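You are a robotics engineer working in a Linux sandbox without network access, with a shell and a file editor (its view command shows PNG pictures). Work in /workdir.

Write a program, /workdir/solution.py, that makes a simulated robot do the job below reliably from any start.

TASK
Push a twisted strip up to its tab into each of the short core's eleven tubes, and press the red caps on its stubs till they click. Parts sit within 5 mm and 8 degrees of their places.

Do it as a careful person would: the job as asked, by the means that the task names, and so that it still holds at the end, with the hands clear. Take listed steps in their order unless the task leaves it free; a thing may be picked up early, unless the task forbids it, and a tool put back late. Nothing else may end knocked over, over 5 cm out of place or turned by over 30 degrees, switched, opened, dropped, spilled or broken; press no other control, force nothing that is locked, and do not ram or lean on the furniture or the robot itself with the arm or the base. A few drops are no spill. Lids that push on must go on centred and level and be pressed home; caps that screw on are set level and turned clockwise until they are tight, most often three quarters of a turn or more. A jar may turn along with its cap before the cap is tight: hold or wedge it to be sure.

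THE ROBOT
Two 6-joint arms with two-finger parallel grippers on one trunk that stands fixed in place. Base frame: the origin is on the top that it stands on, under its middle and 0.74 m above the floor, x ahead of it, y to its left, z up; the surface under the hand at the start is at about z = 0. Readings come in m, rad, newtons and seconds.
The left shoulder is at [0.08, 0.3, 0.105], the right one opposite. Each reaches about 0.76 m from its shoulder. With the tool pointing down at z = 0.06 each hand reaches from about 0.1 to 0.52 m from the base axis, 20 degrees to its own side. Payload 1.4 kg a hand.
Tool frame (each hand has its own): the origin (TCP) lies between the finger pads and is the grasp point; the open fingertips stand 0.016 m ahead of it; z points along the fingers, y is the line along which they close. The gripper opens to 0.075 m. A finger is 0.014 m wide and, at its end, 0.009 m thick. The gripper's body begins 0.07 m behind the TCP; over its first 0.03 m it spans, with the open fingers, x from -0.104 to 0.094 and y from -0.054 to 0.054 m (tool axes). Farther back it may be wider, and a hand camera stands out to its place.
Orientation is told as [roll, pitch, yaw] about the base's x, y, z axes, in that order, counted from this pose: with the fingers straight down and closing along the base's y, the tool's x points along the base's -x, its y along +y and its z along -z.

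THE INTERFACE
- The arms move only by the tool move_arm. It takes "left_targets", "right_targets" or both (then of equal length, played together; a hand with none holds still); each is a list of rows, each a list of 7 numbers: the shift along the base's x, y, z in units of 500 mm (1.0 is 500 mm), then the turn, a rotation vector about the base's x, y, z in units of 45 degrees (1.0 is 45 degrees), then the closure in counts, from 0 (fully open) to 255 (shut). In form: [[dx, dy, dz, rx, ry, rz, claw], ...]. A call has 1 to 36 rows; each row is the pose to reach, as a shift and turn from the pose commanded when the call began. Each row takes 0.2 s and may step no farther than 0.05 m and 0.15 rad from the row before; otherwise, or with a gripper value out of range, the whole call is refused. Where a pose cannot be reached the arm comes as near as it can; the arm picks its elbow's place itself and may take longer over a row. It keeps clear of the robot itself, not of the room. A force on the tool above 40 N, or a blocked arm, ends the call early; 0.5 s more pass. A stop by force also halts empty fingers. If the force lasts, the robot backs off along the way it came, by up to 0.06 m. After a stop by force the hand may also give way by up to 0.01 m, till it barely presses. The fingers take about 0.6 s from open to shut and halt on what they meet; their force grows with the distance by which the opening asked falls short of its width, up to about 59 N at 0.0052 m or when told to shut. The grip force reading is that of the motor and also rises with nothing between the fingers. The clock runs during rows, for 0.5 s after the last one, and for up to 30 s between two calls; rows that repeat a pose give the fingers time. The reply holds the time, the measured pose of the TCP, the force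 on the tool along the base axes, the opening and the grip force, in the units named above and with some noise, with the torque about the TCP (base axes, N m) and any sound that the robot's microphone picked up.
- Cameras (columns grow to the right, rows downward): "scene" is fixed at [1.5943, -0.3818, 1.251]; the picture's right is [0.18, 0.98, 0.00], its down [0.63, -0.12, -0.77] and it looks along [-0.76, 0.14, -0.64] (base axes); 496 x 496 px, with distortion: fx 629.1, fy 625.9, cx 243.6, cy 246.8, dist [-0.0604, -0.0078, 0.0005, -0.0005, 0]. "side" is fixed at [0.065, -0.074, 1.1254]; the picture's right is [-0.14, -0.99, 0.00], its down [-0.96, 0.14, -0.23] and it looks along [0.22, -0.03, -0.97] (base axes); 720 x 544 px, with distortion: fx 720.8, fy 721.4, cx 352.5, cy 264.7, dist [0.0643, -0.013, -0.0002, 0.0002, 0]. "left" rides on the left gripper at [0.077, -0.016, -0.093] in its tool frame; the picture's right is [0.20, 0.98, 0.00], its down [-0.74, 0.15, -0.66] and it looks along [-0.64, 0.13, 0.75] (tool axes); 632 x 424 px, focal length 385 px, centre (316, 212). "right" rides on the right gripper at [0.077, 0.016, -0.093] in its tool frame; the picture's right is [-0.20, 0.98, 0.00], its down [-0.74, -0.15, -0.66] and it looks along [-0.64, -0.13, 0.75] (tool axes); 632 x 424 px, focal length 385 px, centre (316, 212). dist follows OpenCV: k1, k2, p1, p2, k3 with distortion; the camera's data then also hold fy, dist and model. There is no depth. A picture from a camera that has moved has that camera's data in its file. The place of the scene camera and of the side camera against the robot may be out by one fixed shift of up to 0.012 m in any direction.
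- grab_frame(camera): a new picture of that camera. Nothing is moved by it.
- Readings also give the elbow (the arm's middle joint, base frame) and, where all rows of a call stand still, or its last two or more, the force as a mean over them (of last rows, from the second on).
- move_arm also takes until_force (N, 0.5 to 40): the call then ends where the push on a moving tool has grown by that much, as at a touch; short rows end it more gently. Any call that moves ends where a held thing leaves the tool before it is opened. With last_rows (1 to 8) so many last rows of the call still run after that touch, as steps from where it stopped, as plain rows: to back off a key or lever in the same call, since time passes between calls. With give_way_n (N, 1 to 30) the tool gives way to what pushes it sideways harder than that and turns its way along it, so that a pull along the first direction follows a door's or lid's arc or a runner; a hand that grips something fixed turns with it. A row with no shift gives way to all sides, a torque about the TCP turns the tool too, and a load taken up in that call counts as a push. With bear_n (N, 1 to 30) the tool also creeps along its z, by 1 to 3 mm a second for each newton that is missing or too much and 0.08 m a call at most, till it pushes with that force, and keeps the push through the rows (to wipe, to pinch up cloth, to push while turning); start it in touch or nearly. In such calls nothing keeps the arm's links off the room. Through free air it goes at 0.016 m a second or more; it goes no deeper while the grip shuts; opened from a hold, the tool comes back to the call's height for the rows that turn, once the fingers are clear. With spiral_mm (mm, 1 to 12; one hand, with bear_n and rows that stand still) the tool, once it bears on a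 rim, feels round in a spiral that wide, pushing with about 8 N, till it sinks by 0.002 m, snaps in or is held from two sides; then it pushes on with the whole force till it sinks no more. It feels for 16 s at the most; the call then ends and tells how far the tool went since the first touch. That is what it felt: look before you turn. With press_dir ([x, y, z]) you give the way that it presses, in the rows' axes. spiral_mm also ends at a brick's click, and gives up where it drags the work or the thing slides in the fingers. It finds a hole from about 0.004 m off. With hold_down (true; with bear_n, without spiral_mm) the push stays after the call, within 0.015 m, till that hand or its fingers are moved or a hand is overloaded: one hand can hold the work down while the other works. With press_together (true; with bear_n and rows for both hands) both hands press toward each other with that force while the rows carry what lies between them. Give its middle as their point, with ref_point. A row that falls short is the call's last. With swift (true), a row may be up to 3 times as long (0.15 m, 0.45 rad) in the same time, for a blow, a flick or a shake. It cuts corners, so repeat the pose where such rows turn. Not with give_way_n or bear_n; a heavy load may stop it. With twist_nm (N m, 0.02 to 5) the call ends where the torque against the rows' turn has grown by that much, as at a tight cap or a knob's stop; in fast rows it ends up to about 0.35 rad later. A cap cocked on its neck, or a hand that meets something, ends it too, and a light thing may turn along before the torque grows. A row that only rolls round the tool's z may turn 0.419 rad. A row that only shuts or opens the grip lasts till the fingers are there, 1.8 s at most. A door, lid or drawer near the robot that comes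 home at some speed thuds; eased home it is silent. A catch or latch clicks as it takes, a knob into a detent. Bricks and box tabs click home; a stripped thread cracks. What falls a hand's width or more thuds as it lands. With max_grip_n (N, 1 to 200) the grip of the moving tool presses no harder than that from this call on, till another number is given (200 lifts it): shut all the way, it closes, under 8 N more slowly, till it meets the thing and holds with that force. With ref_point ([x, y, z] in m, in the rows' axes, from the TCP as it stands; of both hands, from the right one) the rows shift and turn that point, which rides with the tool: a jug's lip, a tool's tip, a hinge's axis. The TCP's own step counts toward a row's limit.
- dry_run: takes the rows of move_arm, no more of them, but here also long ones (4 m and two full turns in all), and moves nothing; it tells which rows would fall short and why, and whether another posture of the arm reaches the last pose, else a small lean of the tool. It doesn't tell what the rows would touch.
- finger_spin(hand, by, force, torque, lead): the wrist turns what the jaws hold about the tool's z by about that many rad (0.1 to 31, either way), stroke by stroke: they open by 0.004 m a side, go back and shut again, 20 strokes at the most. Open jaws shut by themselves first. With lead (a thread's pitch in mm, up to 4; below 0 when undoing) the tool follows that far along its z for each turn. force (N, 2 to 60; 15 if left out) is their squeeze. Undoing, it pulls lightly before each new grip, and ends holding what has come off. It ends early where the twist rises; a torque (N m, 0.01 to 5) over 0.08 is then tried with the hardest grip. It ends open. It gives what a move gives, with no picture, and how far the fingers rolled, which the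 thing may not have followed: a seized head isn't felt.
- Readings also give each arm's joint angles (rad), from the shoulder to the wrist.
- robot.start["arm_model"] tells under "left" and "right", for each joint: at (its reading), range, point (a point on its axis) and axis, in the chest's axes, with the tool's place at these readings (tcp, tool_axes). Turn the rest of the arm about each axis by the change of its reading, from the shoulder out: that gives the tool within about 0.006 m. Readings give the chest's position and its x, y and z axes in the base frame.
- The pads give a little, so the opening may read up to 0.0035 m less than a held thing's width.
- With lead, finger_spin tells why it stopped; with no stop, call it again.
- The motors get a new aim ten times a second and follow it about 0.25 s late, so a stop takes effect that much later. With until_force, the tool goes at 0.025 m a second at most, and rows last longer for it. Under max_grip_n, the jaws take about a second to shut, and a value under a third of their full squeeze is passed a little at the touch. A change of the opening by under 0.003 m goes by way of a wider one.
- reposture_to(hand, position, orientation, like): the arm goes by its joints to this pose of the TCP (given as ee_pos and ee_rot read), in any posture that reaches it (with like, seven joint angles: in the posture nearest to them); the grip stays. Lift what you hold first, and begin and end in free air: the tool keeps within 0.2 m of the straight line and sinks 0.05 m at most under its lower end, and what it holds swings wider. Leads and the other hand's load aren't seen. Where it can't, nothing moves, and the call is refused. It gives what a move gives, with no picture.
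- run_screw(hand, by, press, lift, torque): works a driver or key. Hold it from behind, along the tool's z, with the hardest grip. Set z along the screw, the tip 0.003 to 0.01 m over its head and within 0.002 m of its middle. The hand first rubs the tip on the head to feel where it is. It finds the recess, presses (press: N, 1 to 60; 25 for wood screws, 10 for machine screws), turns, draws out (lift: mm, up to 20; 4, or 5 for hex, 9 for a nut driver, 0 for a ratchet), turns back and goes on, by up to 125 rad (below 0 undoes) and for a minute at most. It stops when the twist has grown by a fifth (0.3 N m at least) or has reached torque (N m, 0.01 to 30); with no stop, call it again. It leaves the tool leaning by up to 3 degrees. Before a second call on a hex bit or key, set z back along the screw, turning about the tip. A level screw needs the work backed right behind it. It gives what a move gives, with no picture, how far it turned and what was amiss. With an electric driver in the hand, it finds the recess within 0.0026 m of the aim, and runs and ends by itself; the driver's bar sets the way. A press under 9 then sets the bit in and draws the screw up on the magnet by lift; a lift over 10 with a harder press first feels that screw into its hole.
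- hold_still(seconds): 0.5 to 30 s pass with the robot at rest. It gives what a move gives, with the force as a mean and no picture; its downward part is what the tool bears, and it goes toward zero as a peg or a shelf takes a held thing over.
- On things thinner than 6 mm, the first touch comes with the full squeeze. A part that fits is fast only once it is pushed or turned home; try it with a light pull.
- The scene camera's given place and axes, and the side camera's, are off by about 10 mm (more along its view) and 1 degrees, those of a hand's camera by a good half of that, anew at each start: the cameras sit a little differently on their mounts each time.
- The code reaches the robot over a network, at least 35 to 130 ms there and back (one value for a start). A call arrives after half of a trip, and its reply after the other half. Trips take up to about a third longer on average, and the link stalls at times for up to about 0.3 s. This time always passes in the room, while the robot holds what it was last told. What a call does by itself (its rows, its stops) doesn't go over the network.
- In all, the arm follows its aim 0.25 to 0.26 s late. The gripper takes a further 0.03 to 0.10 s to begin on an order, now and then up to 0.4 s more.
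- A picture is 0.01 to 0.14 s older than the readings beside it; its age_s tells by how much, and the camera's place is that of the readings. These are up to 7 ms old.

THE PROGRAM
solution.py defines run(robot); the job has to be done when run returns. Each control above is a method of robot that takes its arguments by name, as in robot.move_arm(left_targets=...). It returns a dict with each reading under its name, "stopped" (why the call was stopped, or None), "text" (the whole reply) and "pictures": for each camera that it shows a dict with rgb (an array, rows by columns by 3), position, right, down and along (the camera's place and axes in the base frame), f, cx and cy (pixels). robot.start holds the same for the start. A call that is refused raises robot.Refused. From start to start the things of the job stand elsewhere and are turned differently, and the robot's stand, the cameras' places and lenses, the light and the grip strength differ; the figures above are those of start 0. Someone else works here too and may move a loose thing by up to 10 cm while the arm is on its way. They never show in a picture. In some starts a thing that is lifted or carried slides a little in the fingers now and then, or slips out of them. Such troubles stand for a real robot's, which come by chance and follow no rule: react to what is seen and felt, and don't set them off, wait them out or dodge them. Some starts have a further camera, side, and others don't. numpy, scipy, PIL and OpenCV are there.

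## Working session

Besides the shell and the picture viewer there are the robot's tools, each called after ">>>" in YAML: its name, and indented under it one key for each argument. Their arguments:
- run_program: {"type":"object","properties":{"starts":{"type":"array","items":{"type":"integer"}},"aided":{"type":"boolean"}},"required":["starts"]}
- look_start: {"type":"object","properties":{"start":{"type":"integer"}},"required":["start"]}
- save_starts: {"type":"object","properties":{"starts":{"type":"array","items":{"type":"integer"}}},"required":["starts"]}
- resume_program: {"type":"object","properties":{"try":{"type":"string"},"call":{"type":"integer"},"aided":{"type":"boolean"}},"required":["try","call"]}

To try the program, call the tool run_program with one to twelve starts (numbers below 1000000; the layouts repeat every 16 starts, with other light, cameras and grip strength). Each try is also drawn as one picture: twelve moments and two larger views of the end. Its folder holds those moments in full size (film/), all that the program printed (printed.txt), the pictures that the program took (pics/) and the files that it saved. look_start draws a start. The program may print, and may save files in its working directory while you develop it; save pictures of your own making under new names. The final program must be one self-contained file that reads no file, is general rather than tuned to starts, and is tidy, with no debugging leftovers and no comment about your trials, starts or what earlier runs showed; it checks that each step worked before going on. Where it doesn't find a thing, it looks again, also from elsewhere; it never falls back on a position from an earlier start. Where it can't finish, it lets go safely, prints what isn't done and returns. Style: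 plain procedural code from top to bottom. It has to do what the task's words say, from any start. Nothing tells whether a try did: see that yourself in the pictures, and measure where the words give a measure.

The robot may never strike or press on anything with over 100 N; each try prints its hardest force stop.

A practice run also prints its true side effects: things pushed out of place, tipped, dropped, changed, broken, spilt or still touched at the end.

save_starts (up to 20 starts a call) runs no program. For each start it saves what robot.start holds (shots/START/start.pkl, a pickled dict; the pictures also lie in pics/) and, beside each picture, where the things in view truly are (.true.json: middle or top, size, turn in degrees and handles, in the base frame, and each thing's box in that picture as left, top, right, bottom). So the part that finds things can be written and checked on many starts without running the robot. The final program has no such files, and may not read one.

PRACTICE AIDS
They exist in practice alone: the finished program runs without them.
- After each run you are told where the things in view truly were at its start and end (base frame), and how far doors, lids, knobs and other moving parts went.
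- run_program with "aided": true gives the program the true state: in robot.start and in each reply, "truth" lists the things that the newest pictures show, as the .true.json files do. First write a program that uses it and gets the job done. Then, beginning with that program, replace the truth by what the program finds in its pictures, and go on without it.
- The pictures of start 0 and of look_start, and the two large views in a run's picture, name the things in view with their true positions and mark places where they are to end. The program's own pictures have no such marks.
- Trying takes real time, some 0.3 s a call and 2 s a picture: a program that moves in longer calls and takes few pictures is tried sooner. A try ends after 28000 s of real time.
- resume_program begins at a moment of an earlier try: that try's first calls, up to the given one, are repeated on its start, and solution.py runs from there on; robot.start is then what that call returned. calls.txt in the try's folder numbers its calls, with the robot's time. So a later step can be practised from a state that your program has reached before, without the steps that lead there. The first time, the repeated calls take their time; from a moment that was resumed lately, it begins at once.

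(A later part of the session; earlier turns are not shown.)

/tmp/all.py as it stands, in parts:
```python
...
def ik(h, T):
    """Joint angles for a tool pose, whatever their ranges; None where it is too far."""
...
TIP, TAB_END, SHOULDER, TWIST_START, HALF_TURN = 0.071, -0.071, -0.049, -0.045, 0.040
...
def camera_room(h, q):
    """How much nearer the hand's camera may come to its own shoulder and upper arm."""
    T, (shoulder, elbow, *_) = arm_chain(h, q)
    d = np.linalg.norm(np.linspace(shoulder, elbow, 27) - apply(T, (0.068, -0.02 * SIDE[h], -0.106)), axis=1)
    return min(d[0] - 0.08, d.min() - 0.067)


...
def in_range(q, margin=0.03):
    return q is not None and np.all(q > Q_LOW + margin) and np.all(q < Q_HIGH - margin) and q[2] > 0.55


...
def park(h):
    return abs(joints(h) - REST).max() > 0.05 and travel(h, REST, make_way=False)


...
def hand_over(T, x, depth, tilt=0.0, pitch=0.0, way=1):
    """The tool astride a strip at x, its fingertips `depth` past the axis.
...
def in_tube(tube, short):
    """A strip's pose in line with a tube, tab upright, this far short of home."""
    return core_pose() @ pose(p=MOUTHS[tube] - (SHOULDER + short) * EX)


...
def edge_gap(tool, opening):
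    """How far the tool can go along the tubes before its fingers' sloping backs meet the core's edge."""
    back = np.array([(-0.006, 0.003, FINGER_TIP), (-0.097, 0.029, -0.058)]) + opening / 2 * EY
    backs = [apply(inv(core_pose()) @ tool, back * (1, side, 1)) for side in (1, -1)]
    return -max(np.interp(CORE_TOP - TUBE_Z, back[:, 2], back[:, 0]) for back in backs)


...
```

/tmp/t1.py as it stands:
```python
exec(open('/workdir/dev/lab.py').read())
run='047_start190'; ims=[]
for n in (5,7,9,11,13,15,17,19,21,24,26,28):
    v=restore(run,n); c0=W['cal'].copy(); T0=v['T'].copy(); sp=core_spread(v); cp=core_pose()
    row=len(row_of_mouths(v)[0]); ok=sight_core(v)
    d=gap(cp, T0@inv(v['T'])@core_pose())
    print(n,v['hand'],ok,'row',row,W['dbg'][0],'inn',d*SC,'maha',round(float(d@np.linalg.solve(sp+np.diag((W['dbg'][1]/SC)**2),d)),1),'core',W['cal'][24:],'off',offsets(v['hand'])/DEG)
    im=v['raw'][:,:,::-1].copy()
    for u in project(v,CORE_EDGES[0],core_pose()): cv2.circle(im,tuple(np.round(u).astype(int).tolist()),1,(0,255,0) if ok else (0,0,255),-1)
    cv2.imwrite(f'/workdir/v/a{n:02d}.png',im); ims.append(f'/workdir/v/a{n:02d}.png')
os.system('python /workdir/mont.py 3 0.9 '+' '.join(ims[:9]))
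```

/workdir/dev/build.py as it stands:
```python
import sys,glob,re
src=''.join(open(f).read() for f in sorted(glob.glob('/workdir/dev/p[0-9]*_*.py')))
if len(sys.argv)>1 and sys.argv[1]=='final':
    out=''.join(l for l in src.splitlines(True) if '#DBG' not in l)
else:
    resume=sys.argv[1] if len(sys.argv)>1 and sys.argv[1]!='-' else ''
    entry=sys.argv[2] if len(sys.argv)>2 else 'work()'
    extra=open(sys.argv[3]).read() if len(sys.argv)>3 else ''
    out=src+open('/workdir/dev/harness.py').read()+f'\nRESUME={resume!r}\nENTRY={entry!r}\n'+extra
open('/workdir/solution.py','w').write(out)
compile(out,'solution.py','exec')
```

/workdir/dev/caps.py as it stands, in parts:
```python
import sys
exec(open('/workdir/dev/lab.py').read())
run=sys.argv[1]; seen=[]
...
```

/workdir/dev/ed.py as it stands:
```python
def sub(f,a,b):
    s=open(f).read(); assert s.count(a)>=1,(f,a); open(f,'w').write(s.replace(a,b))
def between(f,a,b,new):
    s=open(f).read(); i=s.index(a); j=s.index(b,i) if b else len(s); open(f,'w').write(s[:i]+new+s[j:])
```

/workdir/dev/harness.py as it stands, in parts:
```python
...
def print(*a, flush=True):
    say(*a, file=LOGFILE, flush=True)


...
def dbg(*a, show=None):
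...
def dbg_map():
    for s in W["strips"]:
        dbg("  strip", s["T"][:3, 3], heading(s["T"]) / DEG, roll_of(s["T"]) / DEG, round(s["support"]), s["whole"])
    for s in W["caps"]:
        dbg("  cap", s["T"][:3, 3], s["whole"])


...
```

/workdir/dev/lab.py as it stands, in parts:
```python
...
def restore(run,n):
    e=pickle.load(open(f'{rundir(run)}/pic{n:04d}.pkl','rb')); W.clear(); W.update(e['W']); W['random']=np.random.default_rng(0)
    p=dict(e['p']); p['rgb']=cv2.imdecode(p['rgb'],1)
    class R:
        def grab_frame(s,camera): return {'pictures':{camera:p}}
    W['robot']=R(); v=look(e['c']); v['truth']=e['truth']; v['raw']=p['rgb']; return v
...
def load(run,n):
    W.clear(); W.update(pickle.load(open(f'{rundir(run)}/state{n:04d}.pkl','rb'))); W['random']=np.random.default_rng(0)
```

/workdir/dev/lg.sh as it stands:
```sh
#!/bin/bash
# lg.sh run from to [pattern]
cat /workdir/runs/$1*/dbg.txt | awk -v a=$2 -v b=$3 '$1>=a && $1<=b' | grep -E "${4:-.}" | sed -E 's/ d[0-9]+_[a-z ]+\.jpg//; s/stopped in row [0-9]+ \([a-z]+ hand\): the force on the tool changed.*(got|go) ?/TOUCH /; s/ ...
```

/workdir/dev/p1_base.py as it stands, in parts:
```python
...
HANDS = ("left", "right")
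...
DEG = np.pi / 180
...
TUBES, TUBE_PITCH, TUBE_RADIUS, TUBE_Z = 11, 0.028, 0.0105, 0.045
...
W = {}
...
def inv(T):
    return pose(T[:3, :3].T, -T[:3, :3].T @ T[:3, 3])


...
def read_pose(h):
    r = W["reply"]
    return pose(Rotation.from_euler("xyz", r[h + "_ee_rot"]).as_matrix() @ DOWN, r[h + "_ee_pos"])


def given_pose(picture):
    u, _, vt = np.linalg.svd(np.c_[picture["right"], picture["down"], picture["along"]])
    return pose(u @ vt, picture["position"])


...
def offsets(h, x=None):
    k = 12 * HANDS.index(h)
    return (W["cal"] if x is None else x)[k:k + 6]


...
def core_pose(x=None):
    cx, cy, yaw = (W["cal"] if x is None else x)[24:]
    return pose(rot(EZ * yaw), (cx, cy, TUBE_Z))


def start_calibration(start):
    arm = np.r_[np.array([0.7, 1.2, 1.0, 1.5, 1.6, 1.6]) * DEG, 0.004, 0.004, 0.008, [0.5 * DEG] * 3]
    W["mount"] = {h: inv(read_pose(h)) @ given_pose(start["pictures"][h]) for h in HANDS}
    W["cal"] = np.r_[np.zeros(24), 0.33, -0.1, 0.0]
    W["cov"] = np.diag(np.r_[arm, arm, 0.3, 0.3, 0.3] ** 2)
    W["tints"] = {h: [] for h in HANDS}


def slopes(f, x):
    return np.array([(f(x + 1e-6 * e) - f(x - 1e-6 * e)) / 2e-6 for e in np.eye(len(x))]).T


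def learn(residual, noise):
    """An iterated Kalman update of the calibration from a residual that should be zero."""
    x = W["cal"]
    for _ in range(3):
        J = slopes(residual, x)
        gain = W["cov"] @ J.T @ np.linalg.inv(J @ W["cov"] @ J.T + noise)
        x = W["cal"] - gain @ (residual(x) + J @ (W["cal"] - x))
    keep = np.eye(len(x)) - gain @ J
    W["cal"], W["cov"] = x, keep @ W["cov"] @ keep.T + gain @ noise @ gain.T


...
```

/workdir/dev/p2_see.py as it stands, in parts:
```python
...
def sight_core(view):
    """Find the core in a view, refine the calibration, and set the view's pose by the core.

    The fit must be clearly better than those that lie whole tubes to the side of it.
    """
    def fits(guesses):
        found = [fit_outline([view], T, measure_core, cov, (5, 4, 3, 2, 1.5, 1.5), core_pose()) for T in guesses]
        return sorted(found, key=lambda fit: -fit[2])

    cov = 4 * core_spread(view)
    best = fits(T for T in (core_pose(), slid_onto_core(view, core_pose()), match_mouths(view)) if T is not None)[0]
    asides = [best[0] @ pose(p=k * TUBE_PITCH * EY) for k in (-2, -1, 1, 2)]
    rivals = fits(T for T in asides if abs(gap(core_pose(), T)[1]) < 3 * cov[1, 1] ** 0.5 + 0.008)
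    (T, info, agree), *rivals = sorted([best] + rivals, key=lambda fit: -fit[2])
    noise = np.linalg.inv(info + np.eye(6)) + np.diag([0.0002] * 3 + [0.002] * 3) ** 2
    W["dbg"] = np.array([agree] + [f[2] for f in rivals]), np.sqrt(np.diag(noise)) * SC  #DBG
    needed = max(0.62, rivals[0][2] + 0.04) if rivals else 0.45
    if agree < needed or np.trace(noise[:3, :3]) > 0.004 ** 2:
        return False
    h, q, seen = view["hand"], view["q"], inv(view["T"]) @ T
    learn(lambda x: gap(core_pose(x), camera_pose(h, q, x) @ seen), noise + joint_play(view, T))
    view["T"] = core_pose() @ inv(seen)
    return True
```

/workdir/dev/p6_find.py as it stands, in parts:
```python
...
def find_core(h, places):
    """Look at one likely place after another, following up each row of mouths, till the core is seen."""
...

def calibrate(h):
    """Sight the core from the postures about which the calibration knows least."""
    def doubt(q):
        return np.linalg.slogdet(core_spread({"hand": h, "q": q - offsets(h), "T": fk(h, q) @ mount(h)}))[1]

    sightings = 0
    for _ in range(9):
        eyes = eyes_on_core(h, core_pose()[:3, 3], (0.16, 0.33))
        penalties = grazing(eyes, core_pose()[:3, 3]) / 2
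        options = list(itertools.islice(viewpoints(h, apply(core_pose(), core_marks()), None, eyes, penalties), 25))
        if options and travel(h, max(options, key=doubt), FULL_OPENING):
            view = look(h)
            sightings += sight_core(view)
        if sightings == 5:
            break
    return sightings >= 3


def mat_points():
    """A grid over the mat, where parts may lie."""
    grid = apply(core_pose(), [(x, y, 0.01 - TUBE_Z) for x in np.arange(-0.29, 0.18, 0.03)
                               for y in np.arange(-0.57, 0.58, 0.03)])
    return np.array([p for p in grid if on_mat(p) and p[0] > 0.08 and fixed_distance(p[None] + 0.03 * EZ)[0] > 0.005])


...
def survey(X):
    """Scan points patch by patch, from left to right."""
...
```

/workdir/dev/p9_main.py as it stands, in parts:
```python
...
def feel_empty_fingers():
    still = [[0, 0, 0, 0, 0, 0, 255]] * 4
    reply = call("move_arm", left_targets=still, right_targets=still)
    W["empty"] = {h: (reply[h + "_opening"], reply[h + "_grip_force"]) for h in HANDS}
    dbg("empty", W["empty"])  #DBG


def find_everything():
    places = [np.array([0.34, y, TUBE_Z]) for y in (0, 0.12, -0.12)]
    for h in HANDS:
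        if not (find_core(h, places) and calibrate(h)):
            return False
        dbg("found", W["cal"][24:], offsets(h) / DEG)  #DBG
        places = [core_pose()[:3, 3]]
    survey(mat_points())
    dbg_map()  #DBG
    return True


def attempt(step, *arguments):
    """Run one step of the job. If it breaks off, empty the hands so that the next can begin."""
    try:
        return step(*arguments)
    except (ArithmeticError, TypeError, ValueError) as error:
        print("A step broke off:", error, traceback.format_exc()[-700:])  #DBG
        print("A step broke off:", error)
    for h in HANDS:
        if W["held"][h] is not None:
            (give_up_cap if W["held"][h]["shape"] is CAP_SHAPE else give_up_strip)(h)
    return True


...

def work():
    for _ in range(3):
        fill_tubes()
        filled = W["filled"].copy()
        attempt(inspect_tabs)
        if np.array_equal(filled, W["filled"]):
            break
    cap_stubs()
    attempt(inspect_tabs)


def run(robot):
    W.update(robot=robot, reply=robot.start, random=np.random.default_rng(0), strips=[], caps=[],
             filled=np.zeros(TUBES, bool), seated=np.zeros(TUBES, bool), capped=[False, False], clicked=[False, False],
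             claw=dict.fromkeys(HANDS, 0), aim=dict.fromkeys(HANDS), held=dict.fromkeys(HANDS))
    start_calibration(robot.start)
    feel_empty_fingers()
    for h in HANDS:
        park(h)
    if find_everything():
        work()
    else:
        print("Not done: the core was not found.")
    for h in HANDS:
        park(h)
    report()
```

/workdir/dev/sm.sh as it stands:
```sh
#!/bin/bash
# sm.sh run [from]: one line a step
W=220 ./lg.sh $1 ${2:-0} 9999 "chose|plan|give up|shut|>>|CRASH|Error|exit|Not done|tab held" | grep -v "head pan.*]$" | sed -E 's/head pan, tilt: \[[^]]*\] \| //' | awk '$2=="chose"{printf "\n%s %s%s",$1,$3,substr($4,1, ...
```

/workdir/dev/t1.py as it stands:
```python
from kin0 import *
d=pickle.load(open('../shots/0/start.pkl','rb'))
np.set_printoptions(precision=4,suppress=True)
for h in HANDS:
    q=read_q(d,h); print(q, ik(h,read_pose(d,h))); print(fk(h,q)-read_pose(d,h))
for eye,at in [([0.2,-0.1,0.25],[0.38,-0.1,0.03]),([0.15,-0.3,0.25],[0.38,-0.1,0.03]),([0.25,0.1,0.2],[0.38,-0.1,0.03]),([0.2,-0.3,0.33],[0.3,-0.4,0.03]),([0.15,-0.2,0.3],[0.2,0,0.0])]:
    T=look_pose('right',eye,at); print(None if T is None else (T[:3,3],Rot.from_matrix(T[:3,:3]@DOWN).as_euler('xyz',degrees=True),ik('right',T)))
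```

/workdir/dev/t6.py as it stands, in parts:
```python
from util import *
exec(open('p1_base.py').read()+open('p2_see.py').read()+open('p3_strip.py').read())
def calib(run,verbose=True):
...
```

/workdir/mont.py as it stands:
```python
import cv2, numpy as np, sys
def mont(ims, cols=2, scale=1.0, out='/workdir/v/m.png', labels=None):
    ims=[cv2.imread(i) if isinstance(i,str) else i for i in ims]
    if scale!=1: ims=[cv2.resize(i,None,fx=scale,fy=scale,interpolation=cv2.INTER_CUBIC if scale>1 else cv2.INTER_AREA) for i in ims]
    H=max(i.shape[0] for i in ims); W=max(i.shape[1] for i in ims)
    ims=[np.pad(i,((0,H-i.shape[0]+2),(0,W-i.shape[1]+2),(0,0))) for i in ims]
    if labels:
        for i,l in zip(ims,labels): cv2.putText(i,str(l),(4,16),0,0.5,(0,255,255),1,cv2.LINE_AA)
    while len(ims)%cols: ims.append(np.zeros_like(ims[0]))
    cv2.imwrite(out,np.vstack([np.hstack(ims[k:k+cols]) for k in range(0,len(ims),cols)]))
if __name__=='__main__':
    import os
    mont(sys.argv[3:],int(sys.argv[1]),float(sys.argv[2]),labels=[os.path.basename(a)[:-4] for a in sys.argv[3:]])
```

```bash
cd /workdir/dev; cat > /tmp/e1.py <<'EOF'
from ed import sub, between
between("p1_base.py", "def start_calibration(start):", "def slopes(", '''def start_calibration():
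    arm = np.r_[np.array([0.7, 1.2, 1.0, 1.5, 1.6, 1.6]) * DEG, 0.004, 0.004, 0.008, [0.5 * DEG] * 3]
    W["cal"] = np.r_[np.zeros(24), 0.33, -0.1, 0.0]
    W["cov"] = np.diag(np.r_[arm, arm, 0.3, 0.3, 0.3] ** 2)
    W["surprise"] = 0.0


''')
between("p1_base.py", '    """An iterated Kalman', "    keep = np.eye", '''    """An iterated Kalman update of the calibration from a residual that should be zero; notes the worst surprise."""
    x = W["cal"]
    for _ in range(3):
        J = slopes(residual, x)
        miss, weight = residual(x) + J @ (W["cal"] - x), np.linalg.inv(J @ W["cov"] @ J.T + noise)
        gain = W["cov"] @ J.T @ weight
        x = W["cal"] - gain @ miss
    W["surprise"] = max(W["surprise"], miss @ weight @ miss)
''')
sub("p2_see.py", "for k in (-2, -1, 1, 2)]", "for k in range(-7, 8) if k]")
between("p6_find.py", "def calibrate(h):", "    def doubt", '''def calibrate(h, limit):
    """Sight the core from the postures about which the calibration knows least. False if the sightings disagree."""
''')
sub("p6_find.py", '''        if sightings == 5:
            break
    return sightings >= 3
''', '''        if sightings == 5 or W["surprise"] > limit:
            break
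    return sightings >= 3 and W["surprise"] <= limit


def calibrate_arms(limit):
    start_calibration()
    places = [np.array([0.34, y, TUBE_Z]) for y in (0, 0.12, -0.12)]
    for h in HANDS:
        if not (find_core(h, places) and calibrate(h, limit)):
            dbg("recalibrate", W["surprise"])  #DBG
            return False
        dbg("found", W["cal"][24:], offsets(h) / DEG, W["surprise"])  #DBG
        places = [core_pose()[:3, 3]]
    return True
''')
between("p9_main.py", "def find_everything():", "def attempt(", "")
sub("p9_main.py", '''def work():
    for _ in range(3):
''', '''def work():
    for _ in range(3):
''')
between("p9_main.py", "    start_calibration(robot.start)", "    else:\n        print(\"Not done: the core", '''    W["mount"] = {h: inv(read_pose(h)) @ given_pose(robot.start["pictures"][h]) for h in HANDS}
    start_calibration()
    feel_empty_fingers()
    for h in HANDS:
        park(h)
    if any(calibrate_arms(limit) for limit in (50, 50, 100, 400)):
        survey(mat_points())
        dbg_map()  #DBG
        work()
''')
sub("p9_main.py", "claw=dict.fromkeys(HANDS, 0), aim=dict.fromkeys(HANDS), held=dict.fromkeys(HANDS))", "claw=dict.fromkeys(HANDS, 0), aim=dict.fromkeys(HANDS), held=dict.fromkeys(HANDS),\n             tints={h: [] for h in HANDS})")
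sub("lab.py", "W.update(e['W']);", "W.update(e['W']); W.setdefault('surprise',0.0);")
sub("lab.py", "'rb'))); W['random']", "'rb'))); W.setdefault('surprise',0.0); W['random']")
EOF
PYTHONPATH=.:$PYTHONPATH python /tmp/e1.py; grep -n "start_calibration\|find_everything" *.py; tail -22 p9_main.py; grep -n -A12 "def on_mat" p3_strip.py; sed -i 's/for n in (5,7,9,11,13,15,17,19,21,24,26,28)/for n in (5,7)/; s/^os.system.*//' /tmp/t1.py; time python /tmp/t1.py; cat harness.py | head -90
```

```text
fake.py:10:    start_calibration(st); lf=[t for t in tr if t['name']=='leaflet'][0]['centre']
final_a.py:174:def start_calibration(start):
final_a.py:2179:def find_everything():
final_a.py:2272:    start_calibration(robot.start)
final_a.py:2276:    if find_everything():
p1_base.py:174:def start_calibration():
p6_find.py:56:    start_calibration()
p9_main.py:116:    start_calibration()
t6.py:5:    W['reply']=st; start_calibration(st); W['filled']=np.zeros(11,bool)
x_dry.py:8:    start_calibration(robot.start); W['cal'][24]=0.36
x_dry2.py:4:    start_calibration(robot.start); W['cal'][24]=0.36
    attempt(inspect_tabs)


def run(robot):
    W.update(robot=robot, reply=robot.start, random=np.random.default_rng(0), strips=[], caps=[],
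             filled=np.zeros(TUBES, bool), seated=np.zeros(TUBES, bool), capped=[False, False], clicked=[False, False],
             claw=dict.fromkeys(HANDS, 0), aim=dict.fromkeys(HANDS), held=dict.fromkeys(HANDS),
             tints={h: [] for h in HANDS})
    W["mount"] = {h: inv(read_pose(h)) @ given_pose(robot.start["pictures"][h]) for h in HANDS}
    start_calibration()
    feel_empty_fingers()
    for h in HANDS:
        park(h)
    if any(calibrate_arms(limit) for limit in (50, 50, 100, 400)):
        survey(mat_points())
        dbg_map()  #DBG
        work()
    else:
        print("Not done: the core was not found.")
    for h in HANDS:
        park(h)
    report()
163:def on_mat(p):
164-    x, y, _ = apply(inv(core_pose()), p)
165-    return -0.34 < x < 0.22 and abs(y) < 0.61 and not (-0.002 < x < 0.2 and abs(y) < 0.175)
166-
167-
168-def in_core(X):
169-    Y = apply(inv(core_pose()), X)
170-    return (Y[:, 0] > -0.002) & (Y[:, 0] < 0.13) & (abs(Y[:, 1]) < 0.16)
171-
172-
173-def measure_tab(view, T, reach):
174-    """Edges of a tab in a tube. Its faces mirror the room, so any change of colour counts."""
175-    eye = apply(inv(T), view["T"][:3, 3]) - (TAB_END, 0, 0)
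5 left True row 7 [0.96  0.831 0.81  0.733 0.71  0.602 0.591 0.542 0.539 0.483 0.358 0.356 0.31  0.271 0.239] inn [27.935 95.348  1.866  0.253  0.44  -1.282] maha 0.7 core [ 0.362 -0.008 -0.027] off [-0.001  0.064  0.168 -0.563  0.1    0.249]
7 left True row 8 [0.963 0.873 0.805 0.727 0.634] inn [-0.507 55.768 -4.21   0.44  -0.013  0.015] maha 139.5 core [ 0.371 -0.061 -0.104] off [-0.216  2.658 -2.427 -1.006  3.774  4.224]


# ================================================================ dev harness
import pickle, time, os, traceback
np.set_printoptions(precision=3, suppress=True, linewidth=200)
SC = np.r_[[1000] * 3, [57.3] * 3]
LOGFILE = open("dbg.txt", "w")
say = print


def print(*a, flush=True):
    say(*a, file=LOGFILE, flush=True)


D = {"n": 0, "shots": 0, "t0": time.time(), "truth": None}


def fmt(a):
    if isinstance(a, np.ndarray):
        return str(a.round(3 if abs(a).max() < 1 else 1).tolist()).replace(" ", "")
    if isinstance(a, (float, np.floating)):
        return f"{a:.4g}"
    return str(a)[:160]


def dbg(*a, show=None):
    tag = ""
    D[str(a[0])] = D.get(str(a[0]), 0) + 1
    if show is not None and show[0] is not None:
        view, Ts = show
        im = cv2.resize(np.clip(view["rgb"][:, :, ::-1], 0, 255).astype(np.uint8), None, fx=2, fy=2, interpolation=cv2.INTER_CUBIC)
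        for T in Ts:
            T, measure = T if isinstance(T, tuple) else (T, measure_strip)
            X, n, miss, w = measure(view, T, 1.5)
            for u, m, k in zip((project(view, X, T) + 0.5) * 2 - 0.5, miss, w):
                cv2.circle(im, tuple(np.round(u * 8).astype(int).tolist()), 9, (0, 0, 255) if k < 0.3 or abs(m) > 1 else (0, 255, 255), -1, cv2.LINE_AA, 3)
        tag = f"d{D['n']:04d}_{a[0]}.jpg"
        cv2.imwrite(tag, im, [cv2.IMWRITE_JPEG_QUALITY, 88])
    print(D["n"], *[fmt(x) for x in a], tag, flush=True)


def state():
    return {k: v for k, v in W.items() if k != "robot"}


LIMIT = {"give up": 6, "chose": 42}


def checkpoint(final=False):
    if not final and any(D.get(k, 0) > v for k, v in LIMIT.items()):
        raise SystemExit
    pickle.dump(state(), open(f"state{D['n']:04d}.pkl", "wb"))
    print(D["n"], "checkpoint; sim", W["reply"]["time_s"], "real", round(time.time() - D["t0"]), "cpu", round(time.process_time()), flush=True)


def dbg_map():
    for s in W["strips"]:
        dbg("  strip", s["T"][:3, 3], heading(s["T"]) / DEG, roll_of(s["T"]) / DEG, round(s["support"]), s["whole"])
    for s in W["caps"]:
        dbg("  cap", s["T"][:3, 3], s["whole"])


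def dbg_parts():
    return [s["T"] for s in W["strips"]] + [(c["T"], measure_cap) for c in W["caps"]]


def true_tab(tube):
    y = in_tube(tube, 0)[1, 3]
    t = [x for x in D["truth"] or [] if x["name"][0] == "t" and abs(x["centre"][2] - 0.044) < 0.005 and abs(x["centre"][1] - y) < 0.013]
    return [(x["centre"][0], x["centre"][2], x["tilt"]) for x in t]


def true_caps():
    return [(x["centre"], x["tilt"]) for x in D["truth"] or [] if x["name"][0] == "r"]


class Spy:
    def __init__(self, robot):
        self.r, self.start, self.Refused = robot, robot.start, robot.Refused

    def __getattr__(self, name):
        def f(**k):
            D["n"] += 1
            out = getattr(self.r, name)(**k)
            if name == "grab_frame":
                p = dict(out["pictures"][k["camera"]])
                D["truth"] = out.get("truth")
                p["rgb"] = cv2.imencode(".png", p["rgb"])[1]
                keep = {a: b for a, b in state().items() if a not in ("random",)}
                keep["reply"] = {a: b for a, b in keep["reply"].items() if a != "pictures"}
real	0m2.954s
user	0m2.960s
sys	0m0.238s
```

View /workdir/runs/047_start189/film.png

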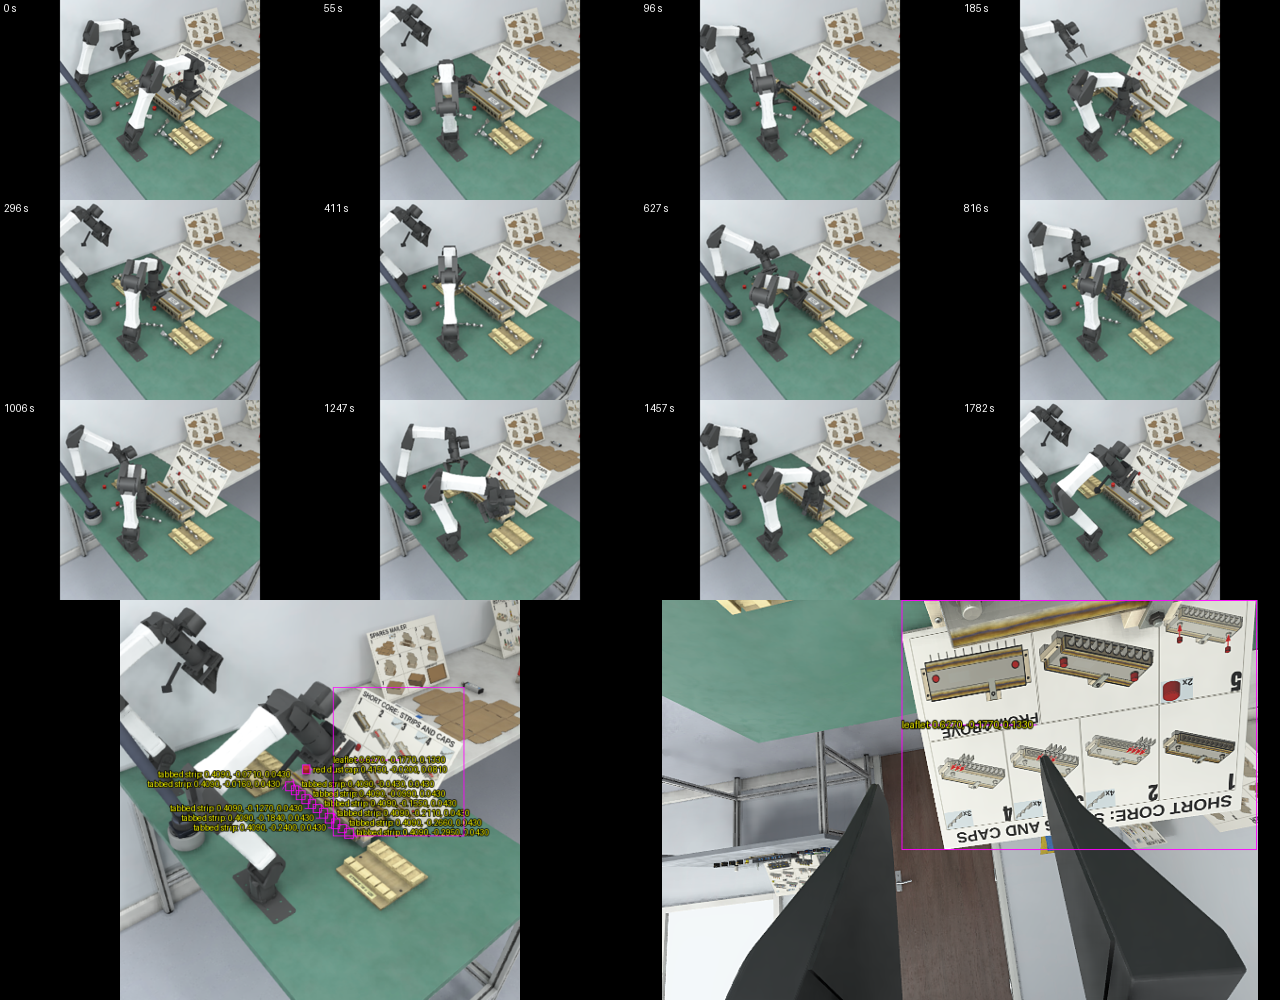

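```bash
cd /workdir/dev; sed -i "s/start_calibration(st);/W['mount']={h:inv(read_pose(h))@given_pose(st['pictures'][h]) for h in HANDS}; W['tints']={h:[] for h in HANDS}; start_calibration();/" fake.py; for r in 186 184 179 181; do echo; echo "== $r"; ./sm.sh 047_start$r | cut -c1-200; done
```

```text
== 186

70 10l* (-0.063,0,35,-1,0.007,0.031,-45)
87 10r* (-0.063,8,5,1,0.005,0.028,37) 0.0013
110 10l* (-0.063,0,25,-1,0.007,0.016,5) 0.0008
138 10l* (-0.063,-8,35,-1,0.005,0.029,-38) 0.001
161 10r (-0.063,24,5,1,0.003,0.024,-24) 0.0007 s s s [223 the force on] s [226 the force on] [235 the force on] s [238 the force on] s s
262 9r (-0.063,16,15,1,0.001,0.031,47) 0.0009 s
303 8r (-0.063,8,5,1,0.001,0.017,-7) 0.0007 s s s [371 the force on] s [382 the force on] s s s
413 7r (-0.063,-16,15,1,0.005,0.02,14) 0.0009 s s
457 6r (-0.063,8,15,1,0.001,0.014,0) 0.0006 s s s
507 5r NoneNone
510 5r (-0.063,0,15,1,0.005,0.015,-1) 0.0011 s s
551 4l (-0.063,24,15,1,0.001,0.023,23) 0.001 s
591 3r* (-0.063,0,15,-1,0.007,0.014,1) 0.0011
612 3l (-0.063,0,15,1,0.005,0.014,0) 0.0014 s s s
669 2l* (-0.063,0,35,-1,0.003,0.032,-48) 0.0014
686 2r (-0.063,0,15,1,0.005,0.014,-1) 0.0012 s s
730 1r (-0.063,8,15,1,0.005,0.017,-8) 0.0007 s s
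777 0l*
786 0l* (-0.063,0,25,-1,0.007,0.035,-88) 0.0226
809 0r (-0.063,0,15,1,0.007,0.035,90) 0.0228 s s s
897 cap0 (30,0,0.046,0.0)False 0.0226 [920 heard: snap ]
927 cap1 (10,30,0.046,0.0)False 0.0225 [951 heard: snap ]

== 184

62 10l* NoneNone
68 10l* (-0.063,24,5,-1,0.001,0.023,22) 0.0008
98 10l* (-0.063,0,15,-1,0.007,0.014,1) 0.0009
123 10r* (0.002,-32,5,1,0.003,0.02,32) 0.0028 [143 TOUCH  ]
146 10r (-0.063,0,15,1,0.001,0.015,-1) 0.0007 s
178 9r (-0.063,0,15,1,0.001,0.015,-2) 0.0011 s
210 8l* NoneNone
215 8l* (0.027,-8,15,1,0.007,0.027,-38) 0.0042 [228 the held thing] GIVEUP@228 False
244 8r (-0.063,0,15,1,0.007,0.034,-74) 0.0218 s
276 7r* (-0.063,16,15,-1,0.003,0.035,87) [280 right OOR: row]
283 7r* (-0.063,0,25,-1,0.007,0.034,-77) 0.022
319 7r (-0.063,0,15,1,0.005,0.015,-3) 0.0006 s s s
380 6l* NoneNone
387 6r* NoneNone
402 6r* NoneNone
422 6l* (-0.022,0,15,-1,0.007,0.02,-75) 0.0074
456 6r* (-0.063,0,25,-1,0.007,0.034,-73) 0.0218
476 6r (-0.063,0,25,1,0.005,0.034,-74) 0.001 s
511 5r* (-0.063,0,15,-1,0.007,0.014,1) 0.0009
528 5r (-0.063,0,15,1,0.005,0.019,11) 0.0005 s s
577 4l* (0.005,0,15,-1,0.007,0.027,45) [587 the force on] 0.008
597 4r (-0.063,0,15,1,0.007,0.034,74) 0.0216 [616 the held thing]
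633 4r* (-0.063,8,15,1,0.005,0.035,-83) 0.022
654 4l (-0.063,0,15,1,0.001,0.014,0) 0.0009 s
687 3r (-0.063,0,15,1,0.007,0.034,-74) 0.0223 s
727 2l* (-0.063,0,15,1,0.001,0.014,1) 0.0008 s
762 1r (-0.063,0,25,1,0.005,0.034,-74) 0.0219 [779 right OOR: row] [780 right OOR: row] [782 right OOR: row] [783 right OOR: row] [784 right OOR: row] [785 right OOR: row] s
825 0r (-0.063,0,15,1,0.001,0.015,-2) 0.0008 s s
895 cap0 (10,0,0.046,0.0)False 0.0002 EMPTY
908 cap0 (20,15,0.046,0.0)False 0.0228 [932 heard: snap ]
938 cap1
942 cap1 (0,0,0.046,0.0)False 0.0225 [977 heard: snap ]

== 179

57 10l* NoneNone
68 10l* (0.005,0,5,-1,0.007,0.027,47) 0.0077
98 10l* (-0.035,0,-3,1,0.007,0.02,46) 0.0082
125 10r* (-0.063,0,15,-1,0.003,0.014,1) 0.0008
150 10r* (-0.063,16,15,1,0.001,0.026,31) 0.001
167 capN* (40,0,0.046,0.0)True 0.0227 GIVEUP@181 True [193 TOUCH  ]
200 10r* (-0.063,-24,15,-1,0.003,0.023,-23) 0.001 [217 TOUCH  ]
221 10r (-0.063,0,15,1,0.005,0.015,-1) 0.0008 [242 TOUCH  ] s s
269 9r (-0.063,0,15,1,0.001,0.014,-1) 0.0008 s
301 8r (-0.063,0,15,1,0.005,0.015,-4) 0.001 s s
345 7r (-0.063,0,15,1,0.005,0.015,-1) 0.0009 s
379 6l (-0.063,16,15,1,0.001,0.026,30) 0.0007 s
414 5r (-0.063,0,25,1,0.005,0.014,0) 0.0007 s s
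458 4l (-0.063,0,15,1,0.001,0.014,0) 0.0009 s
508 3r* (-0.063,0,15,-1,0.007,0.015,-3) 0.0012
531 3r (-0.063,-8,-3,1,0.005,0.015,3) 0.0021 GIVEUP@547 True
595 3l* (-0.063,0,25,-1,0.003,0.035,90) 0.0227
616 3r
620 3r (-0.063,-8,25,1,0.001,0.029,-39) 0.0009 s s s s s s
716 2l* (0.05,40,15,1,0.007,0.027,69) 0.0073
759 2l* (-0.063,0,15,1,0.007,0.034,73) 0.022 s [787 left OOR: row] s
799 1l (-0.063,8,5,1,0.003,0.029,39) 0.0013 s
836 0r (-0.063,8,15,1,0.005,0.017,-8) 0.0006 s s
902 cap0 (30,-30,0.046,0.0)False 0.0225 [926 heard: snap ]
933 cap1 (10,-15,0.046,0.0)False 0.0229 [959 heard: snap ]

== 181

52 capN* (40,0,0.046,0.0)True 0.0226
69 0l (-0.063,32,15,1,0.001,0.02,14) [75 TOUCH  ] 0.0006 s
106 1l (-0.063,24,5,1,0.001,0.024,24) [112 TOUCH  ] 0.0009 s s
153 2l (0.022,0,5,1,0.007,0.027,-59) 0.0081
175 2l (-0.063,0,15,1,0.001,0.014,1) 0.0007 s
206 3l (-0.063,0,15,1,0.001,0.014,0) 0.0007 s s s
263 4l NoneNone
275 4l (-0.063,0,5,1,0.005,0.014,1) 0.0015 s s s
331 5l (-0.063,-16,-3,1,0.001,0.027,-32) 0.0005 s
366 6r (-0.063,0,15,1,0.001,0.015,-3) 0.0006 s
401 7r
408 7r* (-0.063,0,25,-1,0.005,0.035,89) 0.0226
429 7r (-0.063,8,15,1,0.005,0.035,-83) 0.0221 [439 heard: thud |]
459 7r (-0.063,0,15,1,0.005,0.015,-2) 0.0009 s s
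507 8r* (-0.063,0,15,-1,0.005,0.035,-90) 0.0225
528 8r (-0.063,-16,15,1,0.003,0.035,-89) [534 TOUCH  ] 0.0226 s
567 9l* (0.012,0,5,1,0.007,0.027,75) 0.0075
588 9l (-0.063,-8,5,1,0.005,0.035,82) 0.022
614 9l* (-0.063,-8,15,-1,0.005,0.035,83) 0.022
640 9l (-0.063,0,15,1,0.007,0.034,74) 0.0218 s s
686 10l (-0.063,0,15,1,0.007,0.034,73) 0.0219 s s
760 cap0 (10,-30,0.046,0.0)False 0.0228 [784 heard: snap ]
791 cap1 (20,-15,0.046,0.0)False 0.0225 [816 heard: snap ]
```

```bash
cd /workdir/dev; W=150 ./lg.sh 047_start186 186 262; echo; W=170 ./lg.sh 047_start184 776 790;  W=170 ./lg.sh 047_start184 895 912
```

```text
193 tab held True 0.0009 [-0.265,-0.072,-0.291,0.112,-0.003,-0.062] 
194 squared True [-10.0, -1.2, 13.3] [4.4,-0.5,-1.3,0.1,1.3,-0.1] 
198 tab True 0.8042 [-2.7,-0.7,-1.5,11.7,-0.0,-0.0] [(0.356, 0.042, 11)]
204 tab held True 0.0007 [-0.088,0.265,-0.495,-0.146,-0.206,0.255] 
205 squared True [-9.6, 0.4, 12.9] [3.5,-1.7,-1.9,0.4,1.2,-0.5] 
209 tab True 0.9197 [-0.1,0.6,-1.4,-6.5,-0.0,0.0] [(0.359, 0.043, 8)]
213 tab held True 0.0006 [-0.164,-0.768,-0.26,0.005,-0.093,0.219] 
214 squared True [-9.0, 0.1, 11.9] [5.2,-1.2,-1.8,0.3,1.2,-0.1] 
218 tab True 0.8496 [0.1,-0.5,-1.4,5.7,-0.0,-0.0] [(0.359, 0.043, 5)]
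223   >> the force on the tool passed its limit at 46 N 
225 tab held True 0.001 [-1.2,0.2,-2.3,-0.1,-0.2,-0.3] 
226   >> the force on the tool passed its limit at 47 N 
226 squared True [-7.5, 0.5, 8.6] [-1.0,-0.3,-3.8,-0.6,0.3,-0.1] 
230 tab True 0.8393 [-0.0,-0.7,-1.4,7.3,-0.0,0.0] [(0.359, 0.043, 7)]
235   >> the force on the tool passed its limit at 46 N 
237 tab held True 0.0009 [-0.8,0.2,-1.5,-0.4,-0.2,-0.5] 
238   >> the force on the tool passed its limit at 46 N 
238 squared True [-7.6, 0.6, 10.2] [0.6,-0.2,-4.8,-0.4,0.8,-0.3] 
242 tab True 0.8932 [-0.7,0.5,-1.4,-5.4,-0.0,0.1] [(0.358, 0.043, 6)]
247 tab held True 0.001 [0.363,-0.333,0.552,-0.05,0.14,-0.054] 
248 squared True [-3.1, 0.1, 3.3] [4.3,-1.2,-2.1,-0.1,0.6,-0.1] 
252 tab True 0.9362 [0.2,0.7,-1.4,-5.0,-0.0,-0.0] [(0.359, 0.043, 6)]
257 tab held True 0.0005 [-0.477,-0.247,0.197,-0.083,-0.107,0.121] 
258 squared True [-5.9, -1.2, 10.0] [5.4,-1.2,-3.6,0.1,0.8,-0.1] 
262 tab True 0.907 [0.2,0.4,-1.4,-2.7,-0.0,0.1] [(0.359, 0.043, 4)]
262 sim 574.5 real 1272 cpu 253
262 chose 9 right [0.153,0.151,0.009] 84.89 59.34 False 

776 grip 0.8131 0.6328 1 [-0.6,-0.6,-0.4,-0.1,1.7,-1.0] [-0.069,0.221,0.19]
776 off 140 1.204 5.731 
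779   >> right OOR: row 1 (row 1: the arm would meet the robot's body; short by 0.003 m and 0.017 rad)
780   >> right OOR: row 1 (row 1: the arm would meet the robot's body; short by 0.003 m and 0.017 rad)
781 grip 0.7413 0.6668 1 [-1.8,-0.6,-0.8,-0.6,1.7,-0.8] [-0.071,0.218,0.189]
781 off 138.3 0.9924 2.917 
782   >> right OOR: row 1 (row 1: the arm would meet the robot's body; short by 0.004 m and 0.017 rad)
783   >> right OOR: row 1 (row 1: the arm would meet the robot's body; short by 0.004 m and 0.017 rad)
784   >> right OOR: row 1 (row 1: the arm would meet the robot's body; short by 0.004 m and 0.017 rad)
785   >> right OOR: row 1 (row 1: the arm would meet the robot's body; short by 0.004 m and 0.017 rad)
787 grip 0.8243 0.7168 1 [0.046,-0.051,0.295,0.348,0.226,-0.035] [-0.117,0.221,0.188]
787 enter True 92.21 1.974 1.916 [-0.2, -0.5, -1.1] 
788 in 10.25 12.64 0.0218 [-0.8, 0.3, -0.5] 
895 chose cap 0 left [0.172,0.205,0.01] False 
897 scan True 1.01 [0.168,0.197,0.01] -5.94e-05 -0.09326
898 plan 0.0007955 (10, 0, 0.046, 0.0) False 
902 down -1.708 [0.253,-0.02,0.0] [0.1, -0.2, 1.1] 
903 at grasp [0.0,-0.0,1.7,-0.1,-0.2,-0.2] 
904 shut 0.0002 42 False [-0.3,-0.1,1.8,-0.2,-0.1,-0.2] 
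906 sim 1622.0 real 2767 cpu 463
908 chose cap 0 right [0.241,-0.053,0.01] False 
910 close True 1.01 [0.242,-0.053,0.01] 5.571e-06 0.08732
912 plan -0.0001803 (20, 15, 0.046, 0.0) False 
```

```bash
cd /workdir/dev; cat > /tmp/t3.py <<'EOF'
exec(open('/workdir/dev/lab.py').read())
for run,n,tube in (('047_start186',218,10),('047_start186',230,10),('047_start186',242,10)):
    v=restore(run,n); h='right'
    for back,bias in ((0.001,-0.05),(0.003,-0.12),(0.005,0.0),(0.001,0.0)):
        out=[]
        for pitch in range(36,15,-5):
            T=hand_over(in_tube(tube,back),TAB_END+0.004,0.005,bias,pitch*DEG); q=ik(h,T)
            out.append((pitch,bool(in_range(q,0.1)),round(1000*min(camera_room(h,q),camera_room(h,q-offsets(h)))),round(1000*edge_gap(T,0.022),1)))
        print(n,back,bias,str(out).replace('np.float64',''))
    break
EOF
python /tmp/t3.py; grep -E "^(21[89]|22[0-9]) " ../runs/047_start186/calls.txt | tr '\n' ';';  W=200 ./lg.sh 047_start186 360 390; grep -A3 -E "^223 " ../runs/047_start186/dbg.txt | cut -c1-500
```

```text
218 0.001 -0.05 [(36, True, 25, (6.5)), (31, True, 29, (3.6)), (26, True, 35, (0.5)), (21, True, 42, (-2.9)), (16, True, 51, (-6.8))]
218 0.003 -0.12 [(36, True, 26, (8.0)), (31, True, 30, (5.0)), (26, True, 36, (1.7)), (21, True, 44, (-1.9)), (16, True, 52, (-6.0))]
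218 0.005 0.0 [(36, True, 20, (10.8)), (31, True, 24, (8.0)), (26, True, 30, (5.0)), (21, True, 37, (1.7)), (16, True, 46, (-2.0))]
218 0.001 0.0 [(36, True, 23, (6.8)), (31, True, 28, (4.0)), (26, True, 33, (1.0)), (21, True, 40, (-2.3)), (16, True, 49, (-6.0))]
218 512.4 s grab_frame;219 515.7 s move_arm;220 516.4 s move_arm;221 518.2 s move_arm;222 518.9 s move_arm;223 519.8 s move_arm;224 520.5 s move_arm;225 521.6 s move_arm;226 523.8 s move_arm;227 525.3 s move_arm;228 526.5 s move_arm;229 528.6 s move_arm;363 tab True 0.915 [0.3,0.6,-1.4,-5.0,-0.0,0.0] [(0.359, 0.043, 6)]
371   >> the force on the tool passed its limit at 40 N 
371 tab held True 0.0098 [-2.0,-0.9,-2.9,0.2,-0.4,-0.7] 
371 squared True [-7.7, -2.5, 13.0] [-1.2,-0.9,-3.5,0.2,-0.4,-0.7] 
375 tab True 0.9187 [-0.0,-0.7,-1.4,14.6,-0.0,-0.0] [(0.359, 0.042, 14)]
382   >> the force on the tool passed its limit at 44 N 
383 tab held True 0.001 [-3.5,0.5,-2.8,-0.3,-1.0,0.4] 
384 squared True [-21.0, 1.5, 30.4] [1.2,-0.8,-2.1,0.0,0.7,-0.5] 
388 tab True 0.8793 [0.1,-0.5,-1.4,-8.6,-0.0,-0.0] [(0.359, 0.042, 10)]
223   >> stopped in row 1 (right hand): the force on the tool passed its limit at 46 N (the readings are from after the stop); the commanded pose is now the measured one
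225 tab held True 0.001 [-1.2,0.2,-2.3,-0.1,-0.2,-0.3] 
226   >> stopped in row 8 (right hand): the force on the tool passed its limit at 47 N (the readings are from after the stop); the commanded pose is now the measured one
226 squared True [-7.5, 0.5, 8.6] [-1.0,-0.3,-3.8,-0.6,0.3,-0.1] 
```

```bash
cd /workdir/dev; python build.py; python fake2.py 2 | cut -c1-200; rm -rf ../runs/03[0-4]_*/pic*.pkl ../runs/0[0-2]*/pic*.pkl
```

```text
2 [ 0.36  -0.056] re-^[[-0.04, 0.04], [-0.15, -0.04]] Re R R Re L L L L Re le- Re R^[[-0.04, -0.19], [-0.07, -0.05]] | 8 s 4 []
```

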